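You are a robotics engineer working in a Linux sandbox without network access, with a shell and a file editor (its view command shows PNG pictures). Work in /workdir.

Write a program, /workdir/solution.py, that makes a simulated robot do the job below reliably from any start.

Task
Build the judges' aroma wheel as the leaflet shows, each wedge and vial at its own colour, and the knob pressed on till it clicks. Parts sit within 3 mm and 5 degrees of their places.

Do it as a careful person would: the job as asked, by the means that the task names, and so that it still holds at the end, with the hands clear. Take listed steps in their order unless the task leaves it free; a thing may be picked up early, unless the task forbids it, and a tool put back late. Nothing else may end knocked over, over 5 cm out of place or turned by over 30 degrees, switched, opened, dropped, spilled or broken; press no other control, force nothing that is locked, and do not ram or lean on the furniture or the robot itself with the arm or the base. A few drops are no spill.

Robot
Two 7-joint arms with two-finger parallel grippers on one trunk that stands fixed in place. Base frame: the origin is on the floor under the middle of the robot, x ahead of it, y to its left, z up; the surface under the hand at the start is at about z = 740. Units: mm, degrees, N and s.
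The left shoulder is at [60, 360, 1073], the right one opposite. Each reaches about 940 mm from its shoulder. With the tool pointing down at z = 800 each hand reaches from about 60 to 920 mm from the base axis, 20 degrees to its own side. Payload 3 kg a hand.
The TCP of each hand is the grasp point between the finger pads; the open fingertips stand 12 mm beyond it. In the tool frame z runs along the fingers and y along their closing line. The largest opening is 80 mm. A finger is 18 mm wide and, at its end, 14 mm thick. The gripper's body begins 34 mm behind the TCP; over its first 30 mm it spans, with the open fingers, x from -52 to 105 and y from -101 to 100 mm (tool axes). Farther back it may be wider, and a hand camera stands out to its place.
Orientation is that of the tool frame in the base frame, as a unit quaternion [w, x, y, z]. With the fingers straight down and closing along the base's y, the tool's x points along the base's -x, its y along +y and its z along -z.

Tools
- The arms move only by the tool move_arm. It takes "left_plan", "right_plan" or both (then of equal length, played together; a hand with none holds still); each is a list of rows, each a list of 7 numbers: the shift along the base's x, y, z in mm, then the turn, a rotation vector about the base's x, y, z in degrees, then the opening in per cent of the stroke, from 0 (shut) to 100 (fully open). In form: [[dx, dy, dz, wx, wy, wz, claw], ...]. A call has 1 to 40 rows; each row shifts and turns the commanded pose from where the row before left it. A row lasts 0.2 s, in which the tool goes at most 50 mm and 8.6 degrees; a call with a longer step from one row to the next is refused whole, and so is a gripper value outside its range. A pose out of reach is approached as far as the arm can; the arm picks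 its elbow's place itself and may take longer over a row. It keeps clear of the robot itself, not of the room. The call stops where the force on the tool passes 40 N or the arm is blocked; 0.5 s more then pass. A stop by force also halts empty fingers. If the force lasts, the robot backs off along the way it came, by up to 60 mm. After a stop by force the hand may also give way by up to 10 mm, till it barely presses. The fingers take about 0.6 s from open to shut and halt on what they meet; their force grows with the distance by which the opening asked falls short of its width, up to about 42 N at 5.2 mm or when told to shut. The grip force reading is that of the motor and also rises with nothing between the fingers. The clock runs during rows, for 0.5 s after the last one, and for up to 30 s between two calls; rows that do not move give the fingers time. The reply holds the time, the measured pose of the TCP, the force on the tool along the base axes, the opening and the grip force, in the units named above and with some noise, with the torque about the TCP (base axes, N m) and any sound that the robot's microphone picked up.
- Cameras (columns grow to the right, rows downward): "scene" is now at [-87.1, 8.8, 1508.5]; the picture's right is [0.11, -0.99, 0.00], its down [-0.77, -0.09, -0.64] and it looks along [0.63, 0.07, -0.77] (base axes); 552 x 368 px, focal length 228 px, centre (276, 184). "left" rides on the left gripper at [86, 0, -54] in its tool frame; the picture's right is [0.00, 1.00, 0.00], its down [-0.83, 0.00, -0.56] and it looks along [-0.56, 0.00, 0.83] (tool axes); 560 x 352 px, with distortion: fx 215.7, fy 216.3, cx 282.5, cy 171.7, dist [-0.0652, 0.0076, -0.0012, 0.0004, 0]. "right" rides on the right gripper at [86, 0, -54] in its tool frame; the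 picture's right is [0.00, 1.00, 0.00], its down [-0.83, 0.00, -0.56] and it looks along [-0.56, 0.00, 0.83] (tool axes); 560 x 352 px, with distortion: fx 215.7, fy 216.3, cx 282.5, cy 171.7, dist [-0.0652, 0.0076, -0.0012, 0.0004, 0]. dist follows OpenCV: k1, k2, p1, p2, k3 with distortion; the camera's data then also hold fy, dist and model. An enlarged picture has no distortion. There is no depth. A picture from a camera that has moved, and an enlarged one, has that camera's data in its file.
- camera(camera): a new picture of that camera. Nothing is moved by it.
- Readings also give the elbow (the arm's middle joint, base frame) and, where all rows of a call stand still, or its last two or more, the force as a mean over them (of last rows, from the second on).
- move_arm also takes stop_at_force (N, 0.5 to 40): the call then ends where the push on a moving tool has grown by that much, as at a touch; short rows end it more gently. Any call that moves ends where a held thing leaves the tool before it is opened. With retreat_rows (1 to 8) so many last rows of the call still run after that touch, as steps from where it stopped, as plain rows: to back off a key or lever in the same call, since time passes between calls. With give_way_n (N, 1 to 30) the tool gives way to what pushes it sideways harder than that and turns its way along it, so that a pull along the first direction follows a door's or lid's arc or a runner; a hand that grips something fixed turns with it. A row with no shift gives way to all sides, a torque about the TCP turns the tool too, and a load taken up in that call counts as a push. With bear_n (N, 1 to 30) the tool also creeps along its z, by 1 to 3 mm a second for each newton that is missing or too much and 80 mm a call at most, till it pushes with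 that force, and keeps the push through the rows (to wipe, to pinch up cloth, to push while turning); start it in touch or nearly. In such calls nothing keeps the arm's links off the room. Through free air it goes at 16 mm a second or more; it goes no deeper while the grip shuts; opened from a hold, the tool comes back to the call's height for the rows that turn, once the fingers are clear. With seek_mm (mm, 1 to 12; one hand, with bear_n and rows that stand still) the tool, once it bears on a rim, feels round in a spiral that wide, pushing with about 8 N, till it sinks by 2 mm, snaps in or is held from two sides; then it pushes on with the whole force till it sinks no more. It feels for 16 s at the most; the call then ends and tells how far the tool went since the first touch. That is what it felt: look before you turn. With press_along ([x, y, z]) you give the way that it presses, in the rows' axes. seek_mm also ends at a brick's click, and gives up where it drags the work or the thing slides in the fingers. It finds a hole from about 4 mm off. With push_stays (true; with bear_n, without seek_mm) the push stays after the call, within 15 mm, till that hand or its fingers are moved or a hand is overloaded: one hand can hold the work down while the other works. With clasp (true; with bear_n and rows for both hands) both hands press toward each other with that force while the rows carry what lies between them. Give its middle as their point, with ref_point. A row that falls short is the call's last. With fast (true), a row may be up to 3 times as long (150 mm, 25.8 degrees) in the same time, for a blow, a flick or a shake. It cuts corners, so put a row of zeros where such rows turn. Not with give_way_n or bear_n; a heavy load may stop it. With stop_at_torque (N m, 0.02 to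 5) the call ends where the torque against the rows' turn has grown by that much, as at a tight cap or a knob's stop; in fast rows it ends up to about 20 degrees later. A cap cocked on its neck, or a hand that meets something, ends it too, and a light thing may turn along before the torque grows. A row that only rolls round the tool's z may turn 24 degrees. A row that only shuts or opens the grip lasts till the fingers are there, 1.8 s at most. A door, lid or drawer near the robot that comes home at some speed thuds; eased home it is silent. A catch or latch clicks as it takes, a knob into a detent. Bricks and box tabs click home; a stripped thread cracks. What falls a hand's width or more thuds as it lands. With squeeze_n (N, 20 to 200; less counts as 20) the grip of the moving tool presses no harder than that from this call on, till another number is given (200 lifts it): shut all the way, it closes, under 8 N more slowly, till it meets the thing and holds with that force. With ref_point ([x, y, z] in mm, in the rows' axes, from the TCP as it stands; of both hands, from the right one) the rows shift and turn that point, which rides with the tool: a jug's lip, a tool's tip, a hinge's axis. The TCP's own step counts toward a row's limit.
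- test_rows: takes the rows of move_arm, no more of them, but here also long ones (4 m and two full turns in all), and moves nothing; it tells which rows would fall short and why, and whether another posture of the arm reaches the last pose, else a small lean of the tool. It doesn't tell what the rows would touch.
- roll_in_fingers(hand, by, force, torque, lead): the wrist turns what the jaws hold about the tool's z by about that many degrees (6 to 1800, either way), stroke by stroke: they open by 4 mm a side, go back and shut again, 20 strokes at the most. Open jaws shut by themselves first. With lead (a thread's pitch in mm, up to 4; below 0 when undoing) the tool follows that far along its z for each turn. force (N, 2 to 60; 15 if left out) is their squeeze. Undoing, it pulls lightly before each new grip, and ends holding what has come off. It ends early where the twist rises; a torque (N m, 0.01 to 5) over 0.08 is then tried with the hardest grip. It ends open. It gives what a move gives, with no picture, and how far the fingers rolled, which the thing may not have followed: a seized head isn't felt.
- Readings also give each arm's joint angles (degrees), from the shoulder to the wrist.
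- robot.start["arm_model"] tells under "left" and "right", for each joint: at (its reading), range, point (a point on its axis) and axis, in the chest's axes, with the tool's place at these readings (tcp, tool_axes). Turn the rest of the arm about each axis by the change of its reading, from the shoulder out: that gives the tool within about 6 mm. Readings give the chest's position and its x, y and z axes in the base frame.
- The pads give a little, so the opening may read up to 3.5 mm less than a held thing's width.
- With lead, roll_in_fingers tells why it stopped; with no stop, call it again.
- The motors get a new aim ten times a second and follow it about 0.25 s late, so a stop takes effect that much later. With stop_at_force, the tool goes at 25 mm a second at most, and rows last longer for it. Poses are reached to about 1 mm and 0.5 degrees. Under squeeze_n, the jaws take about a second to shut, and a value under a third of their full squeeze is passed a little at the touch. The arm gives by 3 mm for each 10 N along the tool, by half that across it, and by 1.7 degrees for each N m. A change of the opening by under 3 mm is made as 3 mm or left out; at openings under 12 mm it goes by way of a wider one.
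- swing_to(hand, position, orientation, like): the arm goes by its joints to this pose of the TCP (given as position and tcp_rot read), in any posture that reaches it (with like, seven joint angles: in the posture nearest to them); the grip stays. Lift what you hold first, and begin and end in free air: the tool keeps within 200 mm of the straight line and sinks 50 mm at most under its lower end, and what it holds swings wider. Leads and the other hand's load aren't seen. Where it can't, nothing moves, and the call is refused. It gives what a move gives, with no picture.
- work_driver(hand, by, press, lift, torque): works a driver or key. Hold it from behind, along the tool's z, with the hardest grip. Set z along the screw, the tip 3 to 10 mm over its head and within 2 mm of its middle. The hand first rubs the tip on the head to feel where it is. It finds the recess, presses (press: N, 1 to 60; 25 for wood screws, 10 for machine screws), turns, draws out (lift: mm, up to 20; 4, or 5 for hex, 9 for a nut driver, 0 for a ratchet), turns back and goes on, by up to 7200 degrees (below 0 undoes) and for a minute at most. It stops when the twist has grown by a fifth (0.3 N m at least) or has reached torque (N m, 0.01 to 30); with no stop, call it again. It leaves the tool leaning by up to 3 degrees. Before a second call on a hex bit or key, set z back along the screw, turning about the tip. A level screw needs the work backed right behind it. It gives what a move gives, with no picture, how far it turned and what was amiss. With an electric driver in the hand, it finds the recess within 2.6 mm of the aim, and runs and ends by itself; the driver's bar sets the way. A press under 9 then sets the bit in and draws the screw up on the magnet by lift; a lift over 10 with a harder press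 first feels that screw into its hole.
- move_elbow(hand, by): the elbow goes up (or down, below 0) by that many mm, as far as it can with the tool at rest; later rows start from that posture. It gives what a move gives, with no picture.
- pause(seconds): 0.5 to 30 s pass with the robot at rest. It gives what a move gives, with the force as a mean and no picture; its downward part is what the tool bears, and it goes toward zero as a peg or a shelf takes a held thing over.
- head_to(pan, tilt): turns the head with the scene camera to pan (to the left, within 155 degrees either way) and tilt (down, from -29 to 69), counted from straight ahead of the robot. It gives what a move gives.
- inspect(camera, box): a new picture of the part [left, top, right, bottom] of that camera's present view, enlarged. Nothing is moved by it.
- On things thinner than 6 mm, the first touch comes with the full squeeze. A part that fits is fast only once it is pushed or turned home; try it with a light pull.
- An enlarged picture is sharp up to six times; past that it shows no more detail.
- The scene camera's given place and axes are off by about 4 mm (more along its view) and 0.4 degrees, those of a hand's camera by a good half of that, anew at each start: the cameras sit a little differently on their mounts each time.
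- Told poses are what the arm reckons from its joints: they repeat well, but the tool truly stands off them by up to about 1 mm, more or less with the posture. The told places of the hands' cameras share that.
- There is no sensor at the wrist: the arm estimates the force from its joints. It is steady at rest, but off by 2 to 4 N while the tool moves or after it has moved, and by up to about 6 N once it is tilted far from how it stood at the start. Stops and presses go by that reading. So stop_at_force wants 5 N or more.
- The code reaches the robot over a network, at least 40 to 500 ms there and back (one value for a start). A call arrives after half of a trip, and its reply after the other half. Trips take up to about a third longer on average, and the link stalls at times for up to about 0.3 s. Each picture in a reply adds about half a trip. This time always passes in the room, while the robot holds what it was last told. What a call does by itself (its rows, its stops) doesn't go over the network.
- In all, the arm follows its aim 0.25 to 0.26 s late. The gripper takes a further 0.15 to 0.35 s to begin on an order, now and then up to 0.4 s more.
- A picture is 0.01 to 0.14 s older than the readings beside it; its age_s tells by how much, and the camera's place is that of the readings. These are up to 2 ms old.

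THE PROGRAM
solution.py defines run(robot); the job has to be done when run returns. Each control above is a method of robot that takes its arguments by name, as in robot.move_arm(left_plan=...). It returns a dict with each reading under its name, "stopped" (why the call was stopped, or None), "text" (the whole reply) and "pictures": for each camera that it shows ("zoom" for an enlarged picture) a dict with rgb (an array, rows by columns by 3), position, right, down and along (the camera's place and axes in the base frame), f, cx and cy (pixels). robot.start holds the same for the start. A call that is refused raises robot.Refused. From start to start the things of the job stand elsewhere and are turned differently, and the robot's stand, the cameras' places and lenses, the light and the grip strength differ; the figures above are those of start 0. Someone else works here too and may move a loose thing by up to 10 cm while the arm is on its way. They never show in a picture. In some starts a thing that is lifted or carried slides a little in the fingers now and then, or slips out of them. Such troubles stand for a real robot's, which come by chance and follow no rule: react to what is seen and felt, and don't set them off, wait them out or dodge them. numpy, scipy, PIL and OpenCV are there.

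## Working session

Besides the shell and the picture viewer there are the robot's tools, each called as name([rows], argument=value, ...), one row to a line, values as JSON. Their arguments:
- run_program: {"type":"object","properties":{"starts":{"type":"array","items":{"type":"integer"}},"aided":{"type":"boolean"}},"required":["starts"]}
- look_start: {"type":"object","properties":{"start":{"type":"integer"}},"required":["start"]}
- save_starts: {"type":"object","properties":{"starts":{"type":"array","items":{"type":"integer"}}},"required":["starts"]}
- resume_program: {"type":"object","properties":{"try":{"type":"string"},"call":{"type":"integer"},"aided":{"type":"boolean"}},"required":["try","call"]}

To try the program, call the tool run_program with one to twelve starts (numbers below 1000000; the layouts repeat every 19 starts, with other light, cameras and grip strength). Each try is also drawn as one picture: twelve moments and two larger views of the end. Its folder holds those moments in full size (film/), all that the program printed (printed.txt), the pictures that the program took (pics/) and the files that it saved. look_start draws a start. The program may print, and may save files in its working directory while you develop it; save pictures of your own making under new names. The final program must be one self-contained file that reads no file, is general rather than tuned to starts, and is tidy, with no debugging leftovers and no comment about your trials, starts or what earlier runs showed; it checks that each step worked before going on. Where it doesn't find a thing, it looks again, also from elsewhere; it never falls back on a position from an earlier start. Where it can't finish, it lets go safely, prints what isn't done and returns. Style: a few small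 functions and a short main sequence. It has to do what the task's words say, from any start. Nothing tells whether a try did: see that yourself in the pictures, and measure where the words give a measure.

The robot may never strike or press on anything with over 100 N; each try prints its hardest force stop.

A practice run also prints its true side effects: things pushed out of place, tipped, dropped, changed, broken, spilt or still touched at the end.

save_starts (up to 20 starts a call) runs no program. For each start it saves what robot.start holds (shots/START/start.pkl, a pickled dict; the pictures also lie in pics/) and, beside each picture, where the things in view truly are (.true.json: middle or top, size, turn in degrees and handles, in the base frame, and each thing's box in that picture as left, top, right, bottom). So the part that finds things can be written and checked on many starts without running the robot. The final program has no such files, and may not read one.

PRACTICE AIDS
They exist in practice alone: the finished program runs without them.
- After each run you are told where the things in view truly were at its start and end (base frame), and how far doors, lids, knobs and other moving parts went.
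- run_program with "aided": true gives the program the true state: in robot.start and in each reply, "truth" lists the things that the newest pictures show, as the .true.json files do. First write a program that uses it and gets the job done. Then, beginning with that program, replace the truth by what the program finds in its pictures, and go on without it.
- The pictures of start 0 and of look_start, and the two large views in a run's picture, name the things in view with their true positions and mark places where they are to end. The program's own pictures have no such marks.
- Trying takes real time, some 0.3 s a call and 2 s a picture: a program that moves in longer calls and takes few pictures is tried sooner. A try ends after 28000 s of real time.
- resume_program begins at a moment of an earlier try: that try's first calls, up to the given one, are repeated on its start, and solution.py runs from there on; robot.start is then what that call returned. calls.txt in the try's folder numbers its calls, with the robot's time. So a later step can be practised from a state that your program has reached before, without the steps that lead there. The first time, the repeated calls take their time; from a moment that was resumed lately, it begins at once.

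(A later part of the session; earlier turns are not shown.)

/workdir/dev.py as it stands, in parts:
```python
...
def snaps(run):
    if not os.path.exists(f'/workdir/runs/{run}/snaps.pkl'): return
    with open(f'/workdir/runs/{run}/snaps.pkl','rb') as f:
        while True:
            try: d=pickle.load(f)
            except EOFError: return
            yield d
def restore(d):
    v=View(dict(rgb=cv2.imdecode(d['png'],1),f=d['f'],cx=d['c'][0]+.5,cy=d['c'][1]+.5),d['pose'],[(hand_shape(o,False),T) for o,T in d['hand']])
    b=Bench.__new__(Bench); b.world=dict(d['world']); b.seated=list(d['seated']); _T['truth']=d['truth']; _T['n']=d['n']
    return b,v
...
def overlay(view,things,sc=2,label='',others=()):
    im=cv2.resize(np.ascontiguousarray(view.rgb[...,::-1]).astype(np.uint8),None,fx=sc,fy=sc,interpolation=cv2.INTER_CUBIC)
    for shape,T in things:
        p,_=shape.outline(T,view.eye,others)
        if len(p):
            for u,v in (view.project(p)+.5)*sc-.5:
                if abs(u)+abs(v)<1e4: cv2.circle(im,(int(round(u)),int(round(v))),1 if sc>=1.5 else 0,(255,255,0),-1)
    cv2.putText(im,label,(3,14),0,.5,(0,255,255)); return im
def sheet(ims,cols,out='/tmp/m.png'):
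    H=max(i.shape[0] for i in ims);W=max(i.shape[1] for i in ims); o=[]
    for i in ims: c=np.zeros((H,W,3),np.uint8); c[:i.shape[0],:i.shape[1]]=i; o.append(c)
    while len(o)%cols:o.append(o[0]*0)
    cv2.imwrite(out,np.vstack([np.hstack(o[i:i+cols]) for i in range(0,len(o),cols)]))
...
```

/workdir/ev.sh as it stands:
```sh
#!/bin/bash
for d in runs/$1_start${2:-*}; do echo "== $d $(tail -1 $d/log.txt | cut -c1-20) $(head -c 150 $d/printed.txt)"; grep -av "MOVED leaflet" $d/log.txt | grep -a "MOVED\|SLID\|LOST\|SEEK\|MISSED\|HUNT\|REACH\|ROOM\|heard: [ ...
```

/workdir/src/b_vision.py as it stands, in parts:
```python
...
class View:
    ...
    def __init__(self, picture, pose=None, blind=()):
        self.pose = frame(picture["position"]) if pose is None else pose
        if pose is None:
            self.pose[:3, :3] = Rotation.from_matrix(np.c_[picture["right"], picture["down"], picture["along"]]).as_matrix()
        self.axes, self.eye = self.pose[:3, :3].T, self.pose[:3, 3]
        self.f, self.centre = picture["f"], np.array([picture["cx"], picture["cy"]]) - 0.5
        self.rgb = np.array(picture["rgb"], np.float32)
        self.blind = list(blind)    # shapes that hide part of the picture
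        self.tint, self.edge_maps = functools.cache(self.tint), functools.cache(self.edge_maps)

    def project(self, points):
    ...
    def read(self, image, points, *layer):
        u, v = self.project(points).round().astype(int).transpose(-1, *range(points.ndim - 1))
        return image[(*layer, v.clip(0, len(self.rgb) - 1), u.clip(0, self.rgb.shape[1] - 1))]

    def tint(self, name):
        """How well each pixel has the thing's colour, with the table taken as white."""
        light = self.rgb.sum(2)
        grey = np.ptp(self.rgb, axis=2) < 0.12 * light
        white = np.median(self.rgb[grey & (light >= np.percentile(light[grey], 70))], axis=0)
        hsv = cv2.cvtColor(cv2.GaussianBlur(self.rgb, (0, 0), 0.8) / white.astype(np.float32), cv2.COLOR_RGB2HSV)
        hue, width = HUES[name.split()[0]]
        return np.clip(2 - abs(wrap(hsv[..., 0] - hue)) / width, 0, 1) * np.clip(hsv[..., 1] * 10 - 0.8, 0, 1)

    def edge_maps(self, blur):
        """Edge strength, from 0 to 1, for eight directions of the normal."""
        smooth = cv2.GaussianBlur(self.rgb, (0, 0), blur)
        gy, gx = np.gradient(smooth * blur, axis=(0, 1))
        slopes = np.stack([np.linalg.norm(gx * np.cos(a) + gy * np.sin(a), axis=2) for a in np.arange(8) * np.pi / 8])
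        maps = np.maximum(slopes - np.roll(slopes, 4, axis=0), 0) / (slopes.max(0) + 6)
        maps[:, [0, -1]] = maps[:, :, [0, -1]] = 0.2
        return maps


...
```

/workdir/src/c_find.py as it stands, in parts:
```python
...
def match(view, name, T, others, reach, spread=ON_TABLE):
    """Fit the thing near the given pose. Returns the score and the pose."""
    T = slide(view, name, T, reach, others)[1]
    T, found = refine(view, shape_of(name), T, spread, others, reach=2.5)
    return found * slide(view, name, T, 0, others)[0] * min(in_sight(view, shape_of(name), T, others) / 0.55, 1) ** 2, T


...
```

run_program(starts=[19,20,22,26,28,29,31,32,33,34,35,36], aided=true)

```text
start 19: the program ran to its end; ended at 411 s after 204 calls; force stops 0; side effects: none; picture: runs/017_start19/film.png
truly, at the start (base frame, mm): purple wedge middle [698.0, 350.0, 754.0], turned 172.0 degrees; purple aroma vial middle [447.0, -266.0, 771.0], turned 141.0 degrees; red wedge middle [711.0, -215.0, 754.0], turned 169.0 degrees; red aroma vial middle [594.0, -168.0, 771.0], turned -119.0 degrees; yellow wedge middle [487.0, 197.0, 754.0], turned -73.0 degrees; yellow aroma vial middle [369.0, -379.0, 771.0], turned 128.0 degrees; green wedge middle [368.0, 404.0, 754.0], turned 27.0 degrees; green aroma vial middle [613.0, -317.0, 771.0], turned -135.0 degrees; brown wedge middle [647.0, 207.0, 754.0], turned -119.0 degrees; brown aroma vial middle [607.0, -248.0, 771.0], turned -43.0 degrees; brass hub middle [694.0, -340.0, 750.0], turned -102.0 degrees; centre knob middle [716.0, -549.0, 754.0], turned 95.0 degrees; vial rack middle [545.0, -290.0, 751.0], turned -90.0 degrees; aroma wheel base middle [610.0, 0.0, 769.0], turned -90.0 degrees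; leaflet middle [905.0, -75.0, 873.0], turned -94.0 degrees
truly, at the end (base frame, mm): purple wedge middle [554.0, 0.0, 768.0], turned -90.0 degrees; purple aroma vial middle [546.0, 1.0, 794.0], turned -159.0 degrees; red wedge middle [593.0, -53.0, 768.0], turned -18.0 degrees; red aroma vial middle [591.0, -59.0, 794.0], turned -8.0 degrees; yellow wedge middle [656.0, -33.0, 768.0], turned 54.0 degrees; yellow aroma vial middle [662.0, -38.0, 794.0], turned 112.0 degrees; green wedge middle [655.0, 34.0, 768.0], turned 126.0 degrees; green aroma vial middle [661.0, 39.0, 794.0], turned -120.0 degrees; brown wedge middle [593.0, 53.0, 768.0], turned -162.0 degrees; brown aroma vial middle [591.0, 61.0, 794.0], turned -34.0 degrees; brass hub middle [610.0, -1.0, 773.0], turned -52.0 degrees; centre knob middle [610.0, 0.0, 813.0], turned -98.0 degrees
The aroma wheel is built.

start 20: the program ran to its end; ended at 452 s after 239 calls; force stops 0; side effects: none; picture: runs/017_start20/film.png
truly, at the start (base frame, mm): purple wedge middle [838.0, 326.0, 754.0], turned 124.0 degrees; purple aroma vial middle [570.0, -407.0, 771.0], turned 129.0 degrees; red wedge middle [795.0, -313.0, 754.0], turned 69.0 degrees; red aroma vial middle [458.0, -131.0, 771.0], turned -20.0 degrees; yellow wedge middle [512.0, 68.0, 754.0], turned 19.0 degrees; yellow aroma vial middle [723.0, -504.0, 771.0], turned 141.0 degrees; green wedge middle [518.0, 303.0, 754.0], turned 4.0 degrees; green aroma vial middle [611.0, -339.0, 771.0], turned 126.0 degrees; brown wedge middle [738.0, 174.0, 754.0], turned 178.0 degrees; brown aroma vial middle [572.0, -229.0, 771.0], turned -144.0 degrees; brass hub middle [438.0, -290.0, 750.0], turned -165.0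 degrees; centre knob middle [812.0, -467.0, 754.0], turned -74.0 degrees; vial rack middle [645.0, -340.0, 751.0], turned -90.0 degrees; aroma wheel base middle [710.0, -50.0, 769.0], turned -90.0 degrees
truly, at the end (base frame, mm): purple wedge middle [654.0, -50.0, 768.0], turned -90.0 degrees; purple aroma vial middle [647.0, -50.0, 794.0], turned -124.0 degrees; red wedge middle [692.0, -103.0, 768.0], turned -18.0 degrees; red aroma vial middle [691.0, -110.0, 794.0], turned 12.0 degrees; yellow wedge middle [756.0, -84.0, 768.0], turned 55.0 degrees; yellow aroma vial middle [762.0, -88.0, 794.0], turned 80.0 degrees; green wedge middle [756.0, -17.0, 768.0], turned 125.0 degrees; green aroma vial middle [763.0, -12.0, 794.0], turned 83.0 degrees; brown wedge middle [693.0, 4.0, 768.0], turned -162.0 degrees; brown aroma vial middle [691.0, 11.0, 794.0], turned -33.0 degrees; brass hub middle [710.0, -51.0, 773.0], turned -126.0 degrees; centre knob middle [710.0, -50.0, 813.0], turned -111.0 degrees
The aroma wheel is built.

start 22: the program ran to its end; ended at 426 s after 208 calls; force stops 0; side effects: none; picture: runs/017_start22/film.png
truly, at the start (base frame, mm): purple wedge middle [686.0, 362.0, 754.0], turned -74.0 degrees; purple aroma vial middle [587.0, -356.0, 771.0], turned -88.0 degrees; red wedge middle [751.0, -247.0, 754.0], turned -106.0 degrees; red aroma vial middle [516.0, -231.0, 771.0], turned -118.0 degrees; yellow wedge middle [555.0, 162.0, 754.0], turned -157.0 degrees; yellow aroma vial middle [502.0, -386.0, 771.0], turned 78.0 degrees; green wedge middle [469.0, 333.0, 754.0], turned -141.0 degrees; green aroma vial middle [463.0, -247.0, 771.0], turned 55.0 degrees; brown wedge middle [741.0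, 189.0, 754.0], turned 2.0 degrees; brown aroma vial middle [621.0, -254.0, 771.0], turned -19.0 degrees; brass hub middle [791.0, -431.0, 750.0], turned 50.0 degrees; centre knob middle [700.0, -386.0, 754.0], turned -117.0 degrees; vial rack middle [429.0, -224.0, 751.0], turned -104.0 degrees; aroma wheel base middle [610.0, -50.0, 769.0], turned -90.0 degrees; leaflet middle [965.0, -80.0, 873.0], turned -84.0 degrees
truly, at the end (base frame, mm): purple wedge middle [554.0, -50.0, 768.0], turned -90.0 degrees; purple aroma vial middle [548.0, -50.0, 794.0], turned 63.0 degrees; red wedge middle [592.0, -103.0, 768.0], turned -18.0 degrees; red aroma vial middle [591.0, -111.0, 794.0], turned -142.0 degrees; yellow wedge middle [656.0, -83.0, 768.0], turned 54.0 degrees; yellow aroma vial middle [662.0, -86.0, 794.0], turned 3.0 degrees; green wedge middle [656.0, -16.0, 768.0], turned 126.0 degrees; green aroma vial middle [662.0, -12.0, 794.0], turned 30.0 degrees; brown wedge middle [593.0, 4.0, 768.0], turned -162.0 degrees; brown aroma vial middle [591.0, 10.0, 794.0], turned -9.0 degrees; brass hub middle [609.0, -50.0, 773.0], turned 109.0 degrees; centre knob middle [610.0, -50.0, 813.0], turned -108.0 degrees
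The aroma wheel is built.

start 26: the program ran to its end; ended at 415 s after 220 calls; force stops 0; side effects: none; picture: runs/017_start26/film.png
truly, at the start (base frame, mm): purple wedge middle [784.0, 394.0, 754.0], turned 79.0 degrees; purple aroma vial middle [537.0, -230.0, 771.0], turned -35.0 degrees; red wedge middle [863.0, -290.0, 754.0], turned -175.0 degrees; red aroma vial middle [673.0, -196.0, 776.0], turned -69.0 degrees; yellow wedge middle [505.0, 166.0, 754.0], turned -148.0 degrees; yellow aroma vial middle [554.0, -329.0, 771.0], turned 84.0 degrees; green wedge middle [423.0, 332.0, 754.0], turned 39.0 degrees; green aroma vial middle [710.0, -293.0, 776.0], turned -69.0 degrees; brown wedge middle [700.0, 243.0, 754.0], turned 27.0 degrees; brown aroma vial middle [691.0, -244.0, 776.0], turned -69.0 degrees; brass hub middle [600.0, -230.0, 750.0], turned 89.0 degrees; centre knob middle [556.0, -505.0, 754.0], turned -102.0 degrees; vial rack middle [710.0, -293.0, 751.0], turned -69.0 degrees; aroma wheel base middle [710.0, 0.0, 769.0], turned -90.0 degrees
truly, at the end (base frame, mm): purple wedge middle [654.0, 0.0, 768.0], turned -90.0 degrees; purple aroma vial middle [647.0, 0.0, 794.0], turned 63.0 degrees; red wedge middle [693.0, -53.0, 768.0], turned -18.0 degrees; red aroma vial middle [691.0, -60.0, 794.0], turned -28.0 degrees; yellow wedge middle [756.0, -33.0, 768.0], turned 53.0 degrees; yellow aroma vial middle [761.0, -37.0, 794.0], turned 52.0 degrees; green wedge middle [756.0, 33.0, 768.0], turned 126.0 degrees; green aroma vial middle [763.0, 37.0, 794.0], turned -96.0 degrees; brown wedge middle [693.0, 53.0, 768.0], turned -162.0 degrees; brown aroma vial middle [691.0, 60.0, 794.0], turned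 -71.0 degrees; brass hub middle [711.0, 0.0, 773.0], turned 138.0 degrees; centre knob middle [710.0, 0.0, 813.0], turned -111.0 degrees
The aroma wheel is built.

start 28: the program ran to its end; ended at 437 s after 232 calls; force stops 0; side effects: none; picture: runs/017_start28/film.png
truly, at the start (base frame, mm): purple wedge middle [646.0, 470.0, 754.0], turned 33.0 degrees; purple aroma vial middle [639.0, -308.0, 771.0], turned 21.0 degrees; red wedge middle [714.0, -199.0, 754.0], turned -92.0 degrees; red aroma vial middle [507.0, -112.0, 771.0], turned -152.0 degrees; yellow wedge middle [428.0, 231.0, 754.0], turned 9.0 degrees; yellow aroma vial middle [585.0, -276.0, 771.0], turned 52.0 degrees; green wedge middle [416.0, 417.0, 754.0], turned -8.0 degrees; green aroma vial middle [590.0, -172.0, 771.0], turned 153.0 degrees; brown wedge middle [668.0, 297.0, 754.0], turned -120.0 degrees; brown aroma vial middle [379.0, -96.0, 771.0], turned -49.0 degrees; brass hub middle [446.0, -319.0, 750.0], turned 175.0 degrees; centre knob middle [810.0, -310.0, 754.0], turned 151.0 degrees; aroma wheel base middle [610.0, 50.0, 769.0], turned -90.0 degrees; vial rack middle [545.0, -240.0, 751.0], turned -90.0 degrees; leaflet middle [936.0, 18.0, 873.0], turned -81.0 degrees
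truly, at the end (base frame, mm): purple wedge middle [555.0, 50.0, 768.0], turned -90.0 degrees; purple aroma vial middle [548.0, 49.0, 794.0], turned 170.0 degrees; red wedge middle [593.0, -4.0, 768.0], turned -18.0 degrees; red aroma vial middle [591.0, -10.0, 794.0], turned 160.0 degrees; yellow wedge middle [655.0, 17.0, 768.0], turned 54.0 degrees; yellow aroma vial middle [662.0, 13.0, 794.0], turned -15.0 degrees; green wedge middle [655.0, 83.0, 768.0], turned 126.0 degrees; green aroma vial middle [662.0, 87.0, 794.0], turned 110.0 degrees; brown wedge middle [593.0, 104.0, 768.0], turned -162.0 degrees; brown aroma vial middle [591.0, 111.0, 794.0], turned -41.0 degrees; brass hub middle [610.0, 50.0, 773.0], turned -119.0 degrees; centre knob middle [610.0, 50.0, 813.0], turned -111.0 degrees
The aroma wheel is built.

start 29: the program ran to its end; ended at 498 s after 239 calls; force stops 0; side effects: none; picture: runs/017_start29/film.png
truly, at the start (base frame, mm): purple wedge middle [768.0, 296.0, 754.0], turned 78.0 degrees; purple aroma vial middle [491.0, -466.0, 771.0], turned 152.0 degrees; red wedge middle [742.0, -327.0, 754.0], turned -126.0 degrees; red aroma vial middle [426.0, -273.0, 771.0], turned -57.0 degrees; yellow wedge middle [581.0, 133.0, 754.0], turned -134.0 degrees; yellow aroma vial middle [463.0, -545.0, 771.0], turned 148.0 degrees; green wedge middle [619.0, 353.0, 754.0], turned 162.0 degrees; green aroma vial middle [400.0, -350.0, 771.0], turned 138.0 degrees; brown wedge middle [780.0, 100.0, 754.0], turned 178.0 degrees; brown aroma vial middle [641.0, -322.0, 771.0], turned 53.0 degrees; brass hub middle [723.0, -474.0, 750.0], turned -56.0 degrees; centre knob middle [735.0, -568.0, 754.0],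 turned -167.0 degrees; vial rack middle [595.0, -390.0, 751.0], turned -90.0 degrees; aroma wheel base middle [660.0, -100.0, 769.0], turned -90.0 degrees
truly, at the end (base frame, mm): purple wedge middle [604.0, -100.0, 768.0], turned -90.0 degrees; purple aroma vial middle [596.0, -100.0, 794.0], turned -98.0 degrees; red wedge middle [643.0, -153.0, 768.0], turned -18.0 degrees; red aroma vial middle [641.0, -160.0, 794.0], turned -16.0 degrees; yellow wedge middle [706.0, -134.0, 768.0], turned 54.0 degrees; yellow aroma vial middle [712.0, -137.0, 794.0], turned 68.0 degrees; green wedge middle [706.0, -67.0, 768.0], turned 125.0 degrees; green aroma vial middle [712.0, -63.0, 794.0], turned 164.0 degrees; brown wedge middle [643.0, -46.0, 768.0], turned -162.0 degrees; brown aroma vial middle [641.0, -40.0, 794.0], turned 60.0 degrees; brass hub middle [660.0, -101.0, 773.0], turned 4.0 degrees; centre knob middle [660.0, -100.0, 813.0], turned -135.0 degrees; vial rack middle [595.0, -390.0, 751.0], turned -90.0 degrees
The aroma wheel is built.

start 31: the program ran to its end; ended at 551 s after 283 calls; force stops 0; side effects: none; picture: runs/017_start31/film.png
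truly, at the start (base frame, mm): purple wedge middle [725.0, 311.0, 754.0], turned 85.0 degrees; purple aroma vial middle [595.0, -392.0, 776.0], turned -90.0 degrees; red wedge middle [727.0, -264.0, 754.0], turned 39.0 degrees; red aroma vial middle [454.0, -145.0, 771.0], turned -84.0 degrees; yellow wedge middle [596.0, 194.0, 754.0], turned -116.0 degrees; yellow aroma vial middle [663.0, -560.0, 771.0], turned 64.0 degrees; green wedge middle [579.0, 387.0, 754.0], turned -6.0 degrees; green aroma vial middle [595.0, -340.0, 776.0], turned -90.0 degrees; brown wedge middle [766.0, 160.0, 754.0], turned -65.0 degrees; brown aroma vial middle [517.0, -298.0, 771.0], turned 88.0 degrees; brass hub middle [406.0, -339.0, 750.0], turned 112.0 degrees; centre knob middle [687.0, -418.0, 754.0], turned -13.0 degrees; vial rack middle [595.0, -340.0, 751.0], turned -90.0 degrees; aroma wheel base middle [660.0, -50.0, 769.0], turned -90.0 degrees
truly, at the end (base frame, mm): purple wedge middle [604.0, -50.0, 768.0], turned -90.0 degrees; purple aroma vial middle [594.0, -361.0, 773.0], turned 1.0 degrees; red wedge middle [643.0, -103.0, 768.0], turned -18.0 degrees; red aroma vial middle [640.0, -110.0, 794.0], turned -122.0 degrees; yellow wedge middle [706.0, -83.0, 768.0], turned 53.0 degrees; yellow aroma vial middle [711.0, -87.0, 794.0], turned -1.0 degrees; green wedge middle [706.0, -17.0, 768.0], turned 126.0 degrees; green aroma vial middle [712.0, -13.0, 794.0], turned -104.0 degrees; brown wedge middle [643.0, 4.0, 768.0], turned -162.0 degrees; brown aroma vial middle [641.0, 11.0, 794.0], turned 146.0 degrees; brass hub middle [660.0, -49.0, 773.0], turned 173.0 degrees; centre knob middle [660.0, -50.0, 813.0], turned 112.0 degrees
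Stopped: the purple vial is not to be found. Not done: purple vial.

start 32: the program ran to its end; ended at 524 s after 241 calls; force stops 0; side effects: none; picture: runs/017_start32/film.png
truly, at the start (base frame, mm): purple wedge middle [788.0, 430.0, 754.0], turned -51.0 degrees; purple aroma vial middle [467.0, -298.0, 771.0], turned -96.0 degrees; red wedge middle [808.0, -178.0, 754.0], turned 178.0 degrees; red aroma vial middle [656.0, -110.0, 771.0], turned -82.0 degrees; yellow wedge middle [605.0, 285.0, 754.0], turned -115.0 degrees; yellow aroma vial middle [736.0, -280.0, 771.0], turned 17.0 degrees; green wedge middle [507.0, 495.0, 754.0], turned 56.0 degrees; green aroma vial middle [661.0, -246.0, 771.0], turned -135.0 degrees; brown wedge middle [790.0, 283.0, 754.0], turned 172.0 degrees; brown aroma vial middle [656.0, -189.0, 771.0], turned 33.0 degrees; brass hub middle [789.0, -400.0, 750.0], turned 147.0 degrees; centre knob middle [617.0, -430.0, 754.0], turned 84.0 degrees; vial rack middle [595.0, -240.0, 751.0], turned -90.0 degrees; aroma wheel base middle [660.0, 50.0, 769.0], turned -90.0 degrees; leaflet middle [1021.0, 31.0, 873.0], turned -86.0 degrees
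truly, at the end (base frame, mm): purple wedge middle [604.0, 50.0, 768.0], turned -90.0 degrees; purple aroma vial middle [597.0, 49.0, 794.0], turned 5.0 degrees; red wedge middle [642.0, -3.0, 768.0], turned -18.0 degrees; red aroma vial middle [640.0, -10.0, 794.0], turned -22.0 degrees; yellow wedge middle [706.0, 17.0, 768.0], turned 54.0 degrees; yellow aroma vial middle [712.0, 13.0, 794.0], turned -43.0 degrees; green wedge middle [705.0, 83.0, 768.0], turned 126.0 degrees; green aroma vial middle [711.0, 87.0, 794.0], turned -119.0 degrees; brown wedge middle [643.0, 103.0, 768.0], turned -162.0 degrees; brown aroma vial middle [640.0, 110.0, 794.0], turned 41.0 degrees; brass hub middle [660.0, 51.0, 773.0], turned -123.0 degrees; centre knob middle [660.0, 50.0, 813.0], turned -101.0 degrees
The aroma wheel is built.

start 33: the program ran to its end; ended at 411 s after 234 calls; force stops 0; side effects: none; picture: runs/017_start33/film.png
truly, at the start (base frame, mm): purple wedge middle [651.0, 344.0, 754.0], turned 120.0 degrees; purple aroma vial middle [396.0, -377.0, 771.0], turned 30.0 degrees; red wedge middle [726.0, -368.0, 754.0], turned -7.0 degrees; red aroma vial middle [503.0, -314.0, 771.0], turned -150.0 degrees; yellow wedge middle [506.0, 126.0, 754.0], turned 79.0 degrees; yellow aroma vial middle [679.0, -482.0, 771.0], turned -130.0 degrees; green wedge middle [494.0, 346.0, 754.0], turned 56.0 degrees; green aroma vial middle [635.0, -451.0, 771.0], turned 91.0 degrees; brown wedge middle [666.0, 126.0, 754.0], turned -171.0 degrees; brown aroma vial middle [618.0, -355.0, 771.0], turned -134.0 degrees; brass hub middle [396.0, -289.0, 750.0], turned -10.0 degrees; centre knob middle [674.0, -561.0, 754.0], turned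 141.0 degrees; vial rack middle [545.0, -390.0, 751.0], turned -90.0 degrees; aroma wheel base middle [610.0, -100.0, 769.0], turned -90.0 degrees; leaflet middle [926.0, -222.0, 873.0], turned -85.0 degrees
truly, at the end (base frame, mm): purple wedge middle [554.0, -100.0, 768.0], turned -90.0 degrees; purple aroma vial middle [547.0, -100.0, 794.0], turned 42.0 degrees; red wedge middle [593.0, -154.0, 768.0], turned -18.0 degrees; red aroma vial middle [590.0, -161.0, 794.0], turned -101.0 degrees; yellow wedge middle [656.0, -133.0, 768.0], turned 54.0 degrees; yellow aroma vial middle [661.0, -137.0, 794.0], turned 156.0 degrees; green wedge middle [656.0, -67.0, 768.0], turned 126.0 degrees; green aroma vial middle [662.0, -62.0, 794.0], turned 23.0 degrees; brown wedge middle [593.0, -47.0, 768.0], turned -162.0 degrees; brown aroma vial middle [590.0, -40.0, 794.0], turned -96.0 degrees; brass hub middle [611.0, -100.0, 773.0], turned -32.0 degrees; centre knob middle [610.0, -100.0, 813.0], turned -100.0 degrees; vial rack middle [545.0, -390.0, 751.0], turned -90.0 degrees
The aroma wheel is built.

start 34: the program ran to its end; ended at 412 s after 210 calls; force stops 0; side effects: none; picture: runs/017_start34/film.png
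truly, at the start (base frame, mm): purple wedge middle [806.0, 363.0, 754.0], turned -103.0 degrees; purple aroma vial middle [345.0, -317.0, 771.0], turned 127.0 degrees; red wedge middle [702.0, -277.0, 754.0], turned 142.0 degrees; red aroma vial middle [461.0, -126.0, 771.0], turned -2.0 degrees; yellow wedge middle [549.0, 163.0, 754.0], turned -86.0 degrees; yellow aroma vial middle [458.0, -462.0, 771.0], turned -156.0 degrees; green wedge middle [586.0, 365.0, 754.0], turned 21.0 degrees; green aroma vial middle [467.0, -205.0, 771.0], turned -172.0 degrees; brown wedge middle [682.0, 148.0, 754.0], turned 111.0 degrees; brown aroma vial middle [569.0, -282.0, 776.0], turned -91.0 degrees; brass hub middle [792.0, -403.0, 750.0], turned -164.0 degrees; centre knob middle [595.0, -552.0, 754.0], turned 74.0 degrees; vial rack middle [568.0, -334.0, 751.0], turned -91.0 degrees; aroma wheel base middle [610.0, -50.0, 769.0], turned -90.0 degrees
truly, at the end (base frame, mm): purple wedge middle [554.0, -50.0, 768.0], turned -90.0 degrees; purple aroma vial middle [547.0, -50.0, 794.0], turned 77.0 degrees; red wedge middle [593.0, -103.0, 768.0], turned -18.0 degrees; red aroma vial middle [591.0, -111.0, 794.0], turned -40.0 degrees; yellow wedge middle [656.0, -83.0, 768.0], turned 54.0 degrees; yellow aroma vial middle [662.0, -87.0, 794.0], turned 126.0 degrees; green wedge middle [656.0, -17.0, 768.0], turned 126.0 degrees; green aroma vial middle [662.0, -13.0, 794.0], turned 154.0 degrees; brown wedge middle [593.0, 4.0, 768.0], turned -162.0 degrees; brown aroma vial middle [592.0, 10.0, 794.0], turned -82.0 degrees; brass hub middle [611.0, -50.0, 773.0], turned -114.0 degrees; centre knob middle [610.0, -50.0, 813.0], turned -114.0 degrees
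The aroma wheel is built.

start 35: the program did not end by itself; ended at 393 s after 202 calls; force stops 0; side effects: wheel yellow vial is still touched; picture: runs/017_start35/film.png
truly, at the start (base frame, mm): purple wedge middle [667.0, 343.0, 754.0], turned -84.0 degrees; purple aroma vial middle [639.0, -339.0, 771.0], turned -4.0 degrees; red wedge middle [752.0, -367.0, 754.0], turned -31.0 degrees; red aroma vial middle [453.0, -216.0, 771.0], turned 57.0 degrees; yellow wedge middle [573.0, 80.0, 754.0], turned -4.0 degrees; yellow aroma vial middle [666.0, -507.0, 771.0], turned 86.0 degrees; green wedge middle [456.0, 223.0, 754.0], turned -171.0 degrees; green aroma vial middle [608.0, -429.0, 771.0], turned -105.0 degrees; brown wedge middle [744.0, 126.0, 754.0], turned -114.0 degrees; brown aroma vial middle [541.0, -337.0, 771.0], turned 47.0 degrees; brass hub middle [522.0, -608.0, 750.0], turned 53.0 degrees; centre knob middle [820.0, -519.0, 754.0], turned -175.0 degrees; vial rack middle [459.0, -364.0, 751.0], turned -90.0 degrees; aroma wheel base middle [660.0, -100.0, 769.0], turned -90.0 degrees
truly, at the end (base frame, mm): purple wedge middle [604.0, -101.0, 768.0], turned -90.0 degrees; purple aroma vial middle [639.0, -339.0, 771.0], turned -4.0 degrees; red wedge middle [643.0, -153.0, 768.0], turned -18.0 degrees; red aroma vial middle [453.0, -216.0, 771.0], turned 57.0 degrees; yellow wedge middle [707.0, -133.0, 768.0], turned 54.0 degrees; yellow aroma vial middle [712.0, -138.0, 859.0], turned 21.0 degrees; green wedge middle [706.0, -67.0, 768.0], turned 126.0 degrees; green aroma vial middle [712.0, -63.0, 794.0], turned -121.0 degrees; brown wedge middle [643.0, -47.0, 768.0], turned -162.0 degrees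; brown aroma vial middle [640.0, -40.0, 794.0], turned 53.0 degrees; brass hub middle [661.0, -101.0, 773.0], turned 125.0 degrees; centre knob middle [660.0, -100.0, 813.0], turned -120.0 degrees; aroma wheel base middle [660.0, -100.0, 769.0], turned -90.0 degrees; leaflet middle [982.0, -120.0, 873.0], turned -100.0 degrees; vial rack middle [459.0, -364.0, 751.0], turned -90.0 degrees

start 36: the program ran to its end; ended at 406 s after 217 calls; force stops 0; side effects: none; picture: runs/017_start36/film.png
truly, at the start (base frame, mm): purple wedge middle [799.0, 243.0, 754.0], turned 143.0 degrees; purple aroma vial middle [441.0, -488.0, 771.0], turned 158.0 degrees; red wedge middle [743.0, -342.0, 754.0], turned -81.0 degrees; red aroma vial middle [535.0, -365.0, 771.0], turned -89.0 degrees; yellow wedge middle [593.0, 125.0, 754.0], turned -38.0 degrees; yellow aroma vial middle [720.0, -556.0, 771.0], turned 18.0 degrees; green wedge middle [646.0, 316.0, 754.0], turned 73.0 degrees; green aroma vial middle [514.0, -507.0, 771.0], turned -65.0 degrees; brown wedge middle [727.0, 81.0, 754.0], turned 86.0 degrees; brown aroma vial middle [640.0, -355.0, 771.0], turned 76.0 degrees; brass hub middle [725.0, -459.0, 750.0], turned 94.0 degrees; centre knob middle [782.0, -600.0, 754.0], turned 57.0 degrees; aroma wheel base middle [660.0, -150.0, 769.0], turned -90.0 degrees; vial rack middle [595.0, -440.0, 751.0], turned -90.0 degrees
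truly, at the end (base frame, mm): purple wedge middle [604.0, -150.0, 768.0], turned -90.0 degrees; purple aroma vial middle [596.0, -149.0, 794.0], turned -88.0 degrees; red wedge middle [643.0, -204.0, 768.0], turned -18.0 degrees; red aroma vial middle [641.0, -210.0, 794.0], turned -37.0 degrees; yellow wedge middle [706.0, -183.0, 768.0], turned 54.0 degrees; yellow aroma vial middle [711.0, -187.0, 794.0], turned -53.0 degrees; green wedge middle [706.0, -117.0, 768.0], turned 126.0 degrees; green aroma vial middle [712.0, -112.0, 794.0], turned -49.0 degrees; brown wedge middle [643.0, -97.0, 768.0], turned -162.0 degrees; brown aroma vial middle [641.0, -90.0, 794.0], turned 94.0 degrees; brass hub middle [660.0, -150.0, 773.0], turned 84.0 degrees; centre knob middle [660.0, -150.0, 813.0], turned -118.0 degrees; vial rack middle [595.0, -440.0, 751.0], turned -90.0 degrees
The aroma wheel is built.
```

```bash
cd /workdir; N=22 W=200 ./ev.sh 017 | grep -av "SLID"; tail -5 runs/017_start35/log.txt | cut -c1-250; cat runs/017_start35/printed.txt | tail; tail -3 runs/017_start35/calls.txt
```

```text
== runs/017_start19 [204 411s 698r] end The aroma wheel is built.
== runs/017_start20 [239 452s 757r] end The aroma wheel is built.
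[54 107s 163r] SEEK gap yellow wedge [-0.3 -0.3 -0.7]
[143 268s 378r]   move right 10 {} [ 602.7 -165.2  873.4] F[-0.9, -0.9, -0.9] o0.0 J[30, 22, -11, 121, 6, 38, -34] stopped in row 5 (right hand): the held thing left the tool; the commanded pose is no
[143 268s 378r] LOST brown vial
[146 271s 382r] HUNT brown vial
[150 277s 389r] MOVED brown vial [541.0, -268.0, 751.0] 90 -> [391.0, -308.0, 751.0] 90
== runs/017_start22 [208 426s 726r] end The aroma wheel is built.
== runs/017_start26 [220 415s 719r] end The aroma wheel is built.
[65 130s 185r] MISSED green wedge
[70 135s 191r] MOVED green wedge [423.0, 332.0, 754.0] 0 -> [436.0, 412.0, 754.0] 0
== runs/017_start28 [232 437s 785r] end The aroma wheel is built.
[147 278s 427r] SEEK gap knob [-0.3 -2.7 -0.2]
== runs/017_start29 [239 498s 776r] end The aroma wheel is built.
[68 148s 190r] MISSED green wedge
[73 154s 197r] MOVED green wedge [619.0, 353.0, 754.0] 0 -> [651.0, 290.0, 754.0] 0
== runs/017_start31 [283 548s 849r] end Stopped: the purple vial is not to be found. Not done: purple vial.
[18 34s 49r] MISSED purple wedge
[23 40s 55r] MOVED purple wedge [725.0, 311.0, 754.0] 0 -> [783.0, 386.0, 754.0] 0
[176 354s 459r] HUNT green vial
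[237 481s 755r]   move right 25 {} [ 595.1 -382.5  866.1] F[-0.4, -0.3, -1.9] o0.0 J[-13, 17, 10, 130, -6, 33, -13] stopped in row 4 (right hand): the held thing left the tool; the commanded pose is n
[237 481s 755r] LOST purple vial
[240 485s 760r] HUNT purple vial
== runs/017_start32 [241 524s 809r] end The aroma wheel is built.
[22 50s 77r] SEEK gap purple wedge [ 5.3 -1.5  7.1]
[69 157s 211r]   move left 16 {} [604.2 307.7 837.4] F[1.6, 2.5, 1.7] o0.0 J[-6, 22, 10, 128, -8, 30, -80] stopped in row 8 (left hand): the held thing left the tool; the commanded pose is now the mea
[69 157s 211r] LOST green wedge
[72 162s 216r] HUNT green wedge
[86 194s 254r]   move left 14 {} [675.1 175.6 837.8] F[1.8, -1.0, 1.7] o0.0 J[15, 34, 2, 106, -1, 40, -72] stopped in row 9 (left hand): the held thing left the tool; the commanded pose is now the mea
[86 194s 254r] LOST green wedge
[89 198s 259r] HUNT green wedge
== runs/017_start33 [234 411s 672r] end The aroma wheel is built.
[78 143s 196r] MISSED brown wedge
[83 148s 202r] MOVED brown wedge [666.0, 126.0, 754.0] 0 -> [589.0, 119.0, 754.0] 0
== runs/017_start34 [210 412s 680r] end The aroma wheel is built.
== runs/017_start35 [201 391s 583r]   mo 
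[49 93s 127r]   move right 14 {} [572.1  72.  837.4] F[1.0, 0.5, 0.9] o0.0 J[33, 38, 8, 99, -8, 42, -61] stopped in row 3 (right hand): the held thing left the tool; the commanded pose is now the meas
[49 93s 127r] LOST yellow wedge
[52 97s 131r] HUNT yellow wedge
== runs/017_start36 [217 406s 697r] end The aroma wheel is built.
[17 32s 56r] MISSED purple wedge
[22 36s 60r] MOVED purple wedge [799.0, 243.0, 754.0] 0 -> [836.0, 203.0, 754.0] 0
[196 374s 502r] plan yellow vial right cost -0.11 tip 0 to [ 711.9 -137.8  763.3] 1.00
[198 377s 504r]   move right 2 {} [ 666.2 -508.2  880. ] F[0.5, 2.5, 0.7] o36.4 J[2, 28, -17, 110, 12, 43, -60] 
[199 381s 509r]   move right 10 {'stop_at_force': 12} [ 666.4 -507.6  795.6] F[-0.8, 1.3, 1.8] o36.4 J[1, 38, -15, 109, 16, 35, -63] 
[200 383s 511r]   stay right 0 {} [ 666.4 -507.6  795.8] 21.40 F[-0.7, 1.4, 1.8] o21.4 J[1, 38, -15, 109, 16, 35, -63] 
[201 391s 583r]   move right 13 {} [ 712.3 -138.   884.3] F[-1.0, 1.1, 1.1] o21.4 J[38, 40, -24, 93, 19, 52, 34] 
200 382.8 s move_arm
201 390.7 s move_arm
202 392.5 s move_elbow
```

```bash
cd /workdir && ls -la runs/017_start35 | head -20; dmesg 2>/dev/null | tail -5; cat /sys/fs/cgroup/memory.events /sys/fs/cgroup/memory.max /sys/fs/cgroup/memory.peak 2>/dev/null; free -m; python -c "import numpy; print(numpy.__version__)"; for s in 19 20 22 26 28 29 31 32 33 34 35 36; do python - <<E
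import re
t=[(int(m[1]),int(m[3])) for m in (re.match(r'\[(\d+) (\d+)s (\d+)r',l) for l in open('runs/017_start$s/log.txt',errors='ignore')) if m]
print($s,[(b[0],a[1],b[1]) for a,b in zip(t,t[1:]) if b[1]-a[1]>25])
E
done
```

```text
total 11956
drwxr-xr-x  4 agent agent     4096 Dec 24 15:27 .
drwxr-xr-x 55 agent agent     4096 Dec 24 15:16 ..
-rw-r--r--  1 agent agent     4070 Jan  1  1970 calls.txt
drwxr-xr-x  2 agent agent     4096 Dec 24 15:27 film
-rw-r--r--  1 agent agent  1561706 Jan  1  1970 film.png
-rw-r--r--  1 agent agent    29874 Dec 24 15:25 log.txt
drwxr-xr-x  2 agent agent     4096 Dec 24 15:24 pics
-rw-r--r--  1 agent agent        0 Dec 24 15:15 printed.txt
-rw-r--r--  1 agent agent 10565923 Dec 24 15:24 snaps.pkl
-rw-r--r--  1 agent agent    48656 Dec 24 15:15 solution.py
               total        used        free      shared  buff/cache   available
Mem:            3984         329        3685          13         186        3654
Swap:              0           0           0
2.3.5
19 [(197, 547, 574), (198, 574, 662)]
20 [(195, 535, 623)]
22 [(195, 554, 663)]
26 [(204, 547, 622), (204, 622, 662)]
28 [(147, 374, 427), (196, 550, 604), (196, 604, 663)]
29 [(181, 473, 581)]
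31 [(196, 538, 626)]
32 [(166, 489, 518), (168, 532, 576)]
33 [(216, 559, 621)]
34 [(183, 471, 588)]
35 [(201, 511, 583)]
36 [(183, 461, 577)]
```

```bash
cd /workdir && python - <<'E'
def sub(f,a,b):
    s=open(f).read(); assert s.count(a)==1,(f,a,s.count(a)); open(f,'w').write(s.replace(a,b))
sub('src/b_vision.py','''        self.tint, self.edge_maps = functools.cache(self.tint), functools.cache(self.edge_maps)
''','')
sub('src/b_vision.py','    def tint(self','    @functools.lru_cache(8)\n    def tint(self')
sub('src/b_vision.py','    def edge_maps(self','    @functools.lru_cache(6)\n    def edge_maps(self')
sub('src/b_vision.py','''        slopes = np.stack([np.linalg.norm(gx * np.cos(a) + gy * np.sin(a), axis=2) for a in np.arange(8) * np.pi / 8])
''','''        angles = np.arange(8, dtype=np.float32) * np.pi / 8
        slopes = np.stack([np.linalg.norm(gx * np.cos(a) + gy * np.sin(a), axis=2) for a in angles])
''')
E
python t21.py 2>&1 | grep -v "^\[" | tail -2; grep -a "^\[1[5-9] \|^\[2[0-9] " runs/017_start32/log.txt | grep -av near | cut -c1-240; grep -a "^\[17[3-9] " runs/017_start31/log.txt | cut -c1-200
```

```text
update yellow vial 202 188
  plan 202 195
[16 31s 52r]   move left 2 {} [782.6 426.5 851.1] F[1.2, 2.8, -1.4] o48.0 J[-7, 46, 2, 83, -3, 51, -15] 
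[17 36s 55r]   move left 10 {'stop_at_force': 12} [782.  427.5 765.4] F[1.9, -0.5, -0.9] o48.0 J[-7, 55, 2, 80, -3, 45, -15] 
[18 38s 57r]   stay left 0 {} [782.1 427.5 765.7] 33.10 F[1.9, -0.4, -0.8] o33.1 J[-7, 55, 2, 80, -3, 45, -15] 
[19 42s 62r]   move left 16 {} [607.   50.9 831.6] F[1.7, 1.7, 0.2] o32.9 J[16, 34, 14, 109, -12, 38, -13] 
[20 42s 64r] SLID [79.2 84.3 84.8 84.8 46.7 50.9 60.6 43.2 38.7 38.2] [-0.7  0.5 -0.1 -0.7  0.3  1.6] at [607.6  50.6 805.9] up1.00 h178 ERR [0.6 0.2 0.5] tilt0 yaw0.2
[20 42s 64r] base 0 0.90 at [660.7  50.6 740.5] up1.00 h-180 ERR [0.7 0.6 0.5] tilt0 yaw0.1
[21 44s 67r]   move left 4 {'stop_at_force': 10} [604.6  50.8 824.1] F[0.4, 0.7, 1.4] o32.6 J[16, 35, 14, 110, -13, 37, -12] stopped in row 2 (left hand): FORCE tool got
[21 44s 67r] gap purple wedge [ 7.8 -0.3 44. ]
[22 50s 77r]   stay left 0 {'bear_n': 10, 'seek_mm': 4, 'press_along': [0, 0, -1]} [602.1  49.6 787.2] 32.60 F[-0.6, 0.8, 1.7] o32.6 J[19, 38, 11, 109, -16, 33, -8] the left tool went since the first touch: [-2.3, -1.1, -36.2] stopped in ro
[22 50s 77r] SEEK gap purple wedge [ 5.3 -1.5  7.1]
[23 52s 82r]   move left 7 {} [597.1  51.6 832.1] F[0.9, -0.1, 1.2] o32.6 J[16, 33, 14, 112, -11, 37, -11] 
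[24 52s 83r] SLID [86.6 87.3 87.4 87.2 85.9 51.1 86.4 43.2 41.6 45.1] [ 0.2  0.1  1.2  0.3 -1.3  3.2] at [597.8  50.7 805.2] up1.00 h177 ERR [0.7 0.6 0.8] tilt1 yaw-0.1
[24 52s 83r] base 0 0.93 at [660.7  50.6 740.6] up1.00 h-180 ERR [0.7 0.6 0.6] tilt0 yaw0.0
[25 56s 89r]   move left 4 {'stop_at_force': 10} [596.7  51.4 793.2] F[1.7, -0.9, 2.0] o32.6 J[18, 38, 12, 110, -12, 35, -7] 
[26 58s 92r]   move left 6 {'stop_at_force': 8} [596.6  50.8 781.1] F[0.1, 0.2, 2.9] o32.6 J[19, 39, 11, 109, -13, 34, -7] stopped in row 6 (left hand): FORCE tool got
[26 58s 92r] gap purple wedge [-0.3 -0.2 -0.3]
[27 60s 94r]   stay left 48 {} [596.7  50.8 781.1] 47.60 F[0.3, -0.1, 3.1] o47.6 J[19, 39, 11, 109, -13, 34, -7] 
[28 62s 95r]   move left 5 {} [596.2  51.  866.3] F[0.4, 0.3, 0.6] o47.6 J[17, 29, 14, 111, -10, 42, -8] 
[29 62s 97r] base 0 0.98 at [660.3  50.8 740.4] up1.00 h180 ERR [0.3 0.8 0.4] tilt0 yaw-0.0
[29 62s 97r] check purple wedge 0.39 [ 0.3 -0.5  0.  -0.8 -0.2  0.2] at [596.6  51.3 754.4] up1.00 h-180 ERR [-0.3  1.1  0.8] tilt0 yaw0.2
[29 62s 97r] DONE purple wedge
[29 62s 98r] plan red wedge right cost 3.19 tip -10 to [640.6  -9.5 754.3] 1.00
[173 350s 453r] base 0 0.96 at [660.4 -50.6 740.1] up1.00 h-180 ERR [ 0.4 -0.6  0.1] tilt0 yaw0.1
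[173 350s 453r] check brown vial 0.13 [ 0.1  0.1 -0.  -0.2  0.2  0.1] at [640.8   9.7 763.2] up1.00 h108 ERR [-0.3 -1.3  0.2] tilt0
[173 350s 453r] DONE brown vial
[173 350s 454r] plan green vial right cost -0.37 tip 0 to [711.7 -13.9 763.2] 1.00
[175 354s 457r]   move right 9 {} [ 593.1 -339.7  884.6] F[1.5, -0.1, -1.0] o36.4 J[-14, 15, 16, 131, -7, 35, -62] 
[176 354s 459r]    near rack 0.38 at [ 594.  -340.7  739.7] up1.00 h90 ERR [-1.  -0.7 -0.3] tilt0
[176 354s 459r] update green vial [21.3 17.6] at [689.2 -72.3 740. ] up1.00 h0 ERR [ 94.2 267.7  -5. ] tilt0
[176 354s 459r]    near red vial 0.48 at [ 453.3 -145.   739.9] up1.00 h-3 ERR [-0.7 -0.  -0.1] tilt0
[176 354s 459r]    near purple vial 0.31 at [ 594.1 -392.6  744.9] up1.00 h5 ERR [-0.9 -0.6 -0.1] tilt0
[176 354s 459r] HUNT green vial
[177 358s 462r]   move right 11 {} [ 400.9 -599.1 1080. ] F[-0.8, -0.1, -1.7] o36.4 J[-39, -31, 0, 153, 18, 44, -50] 
```

```bash
cd /workdir && grep -ah "\] check .* vial" runs/017*/log.txt | awk '{print $5,$7}' | sort | awk '{a[$1]=a[$1]" "$2} END{for(k in a) print k,a[k]}'; grep -ah "\] check \(hub\|knob\)" runs/017*/log.txt | awk '{print $5,$6}' | sort | awk '{a[$1]=a[$1]" "$2} END{for(k in a) print k,a[k]}'; grep -ah "\] check .* wedge" runs/017*/log.txt | awk '{print $5,$7}' | sort | awk '{a[$1]=a[$1]" "$2} END{for(k in a) print k,a[k]}'; cat > t22.py <<'E'
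# show snaps: run:n
from dev import *
ims=[]
for a in sys.argv[2:]:
    r,n=a.split(':')
    for d in snaps(r):
        if d['n']==int(n):
            b,v=restore(d); ims.append(overlay(v,[],float(sys.argv[1]),a+' '+d['tag']))
sheet(ims,2)
E
python t22.py 1.4 017_start31:176 017_start31:173 017_start31:238 017_start20:144
```

```text
purple  0.14 0.16 0.18 0.18 0.18 0.18 0.20 0.20 0.21 0.22
brown  0.13 0.13 0.14 0.14 0.15 0.16 0.18 0.18 0.20 0.21 0.21 0.21
red  0.18 0.19 0.19 0.21 0.21 0.22 0.26 0.26 0.27 0.28 0.31
yellow  0.14 0.15 0.17 0.19 0.19 0.22 0.23 0.24 0.24 0.25 0.26
green  0.14 0.16 0.18 0.19 0.20 0.20 0.21 0.21 0.21 0.24 0.26 0.28
hub  0.19 0.24 0.25 0.27 0.27 0.29 0.30 0.31 0.32 0.33 0.35 0.35
knob  0.23 0.26 0.29 0.30 0.31 0.32 0.32 0.32 0.32 0.32 0.37 0.38
purple  0.30 0.35 0.38 0.39 0.39 0.42 0.42 0.42 0.43 0.43 0.44 0.51
brown  0.25 0.31 0.33 0.33 0.35 0.36 0.36 0.37 0.38 0.39 0.40 0.41
red  0.30 0.31 0.38 0.38 0.41 0.44 0.46 0.47 0.48 0.49 0.49 0.54
yellow  0.40 0.40 0.41 0.44 0.46 0.46 0.47 0.48 0.48 0.49 0.51 0.52
green  0.27 0.34 0.34 0.41 0.41 0.44 0.45 0.45 0.46 0.49 0.49 0.52
```

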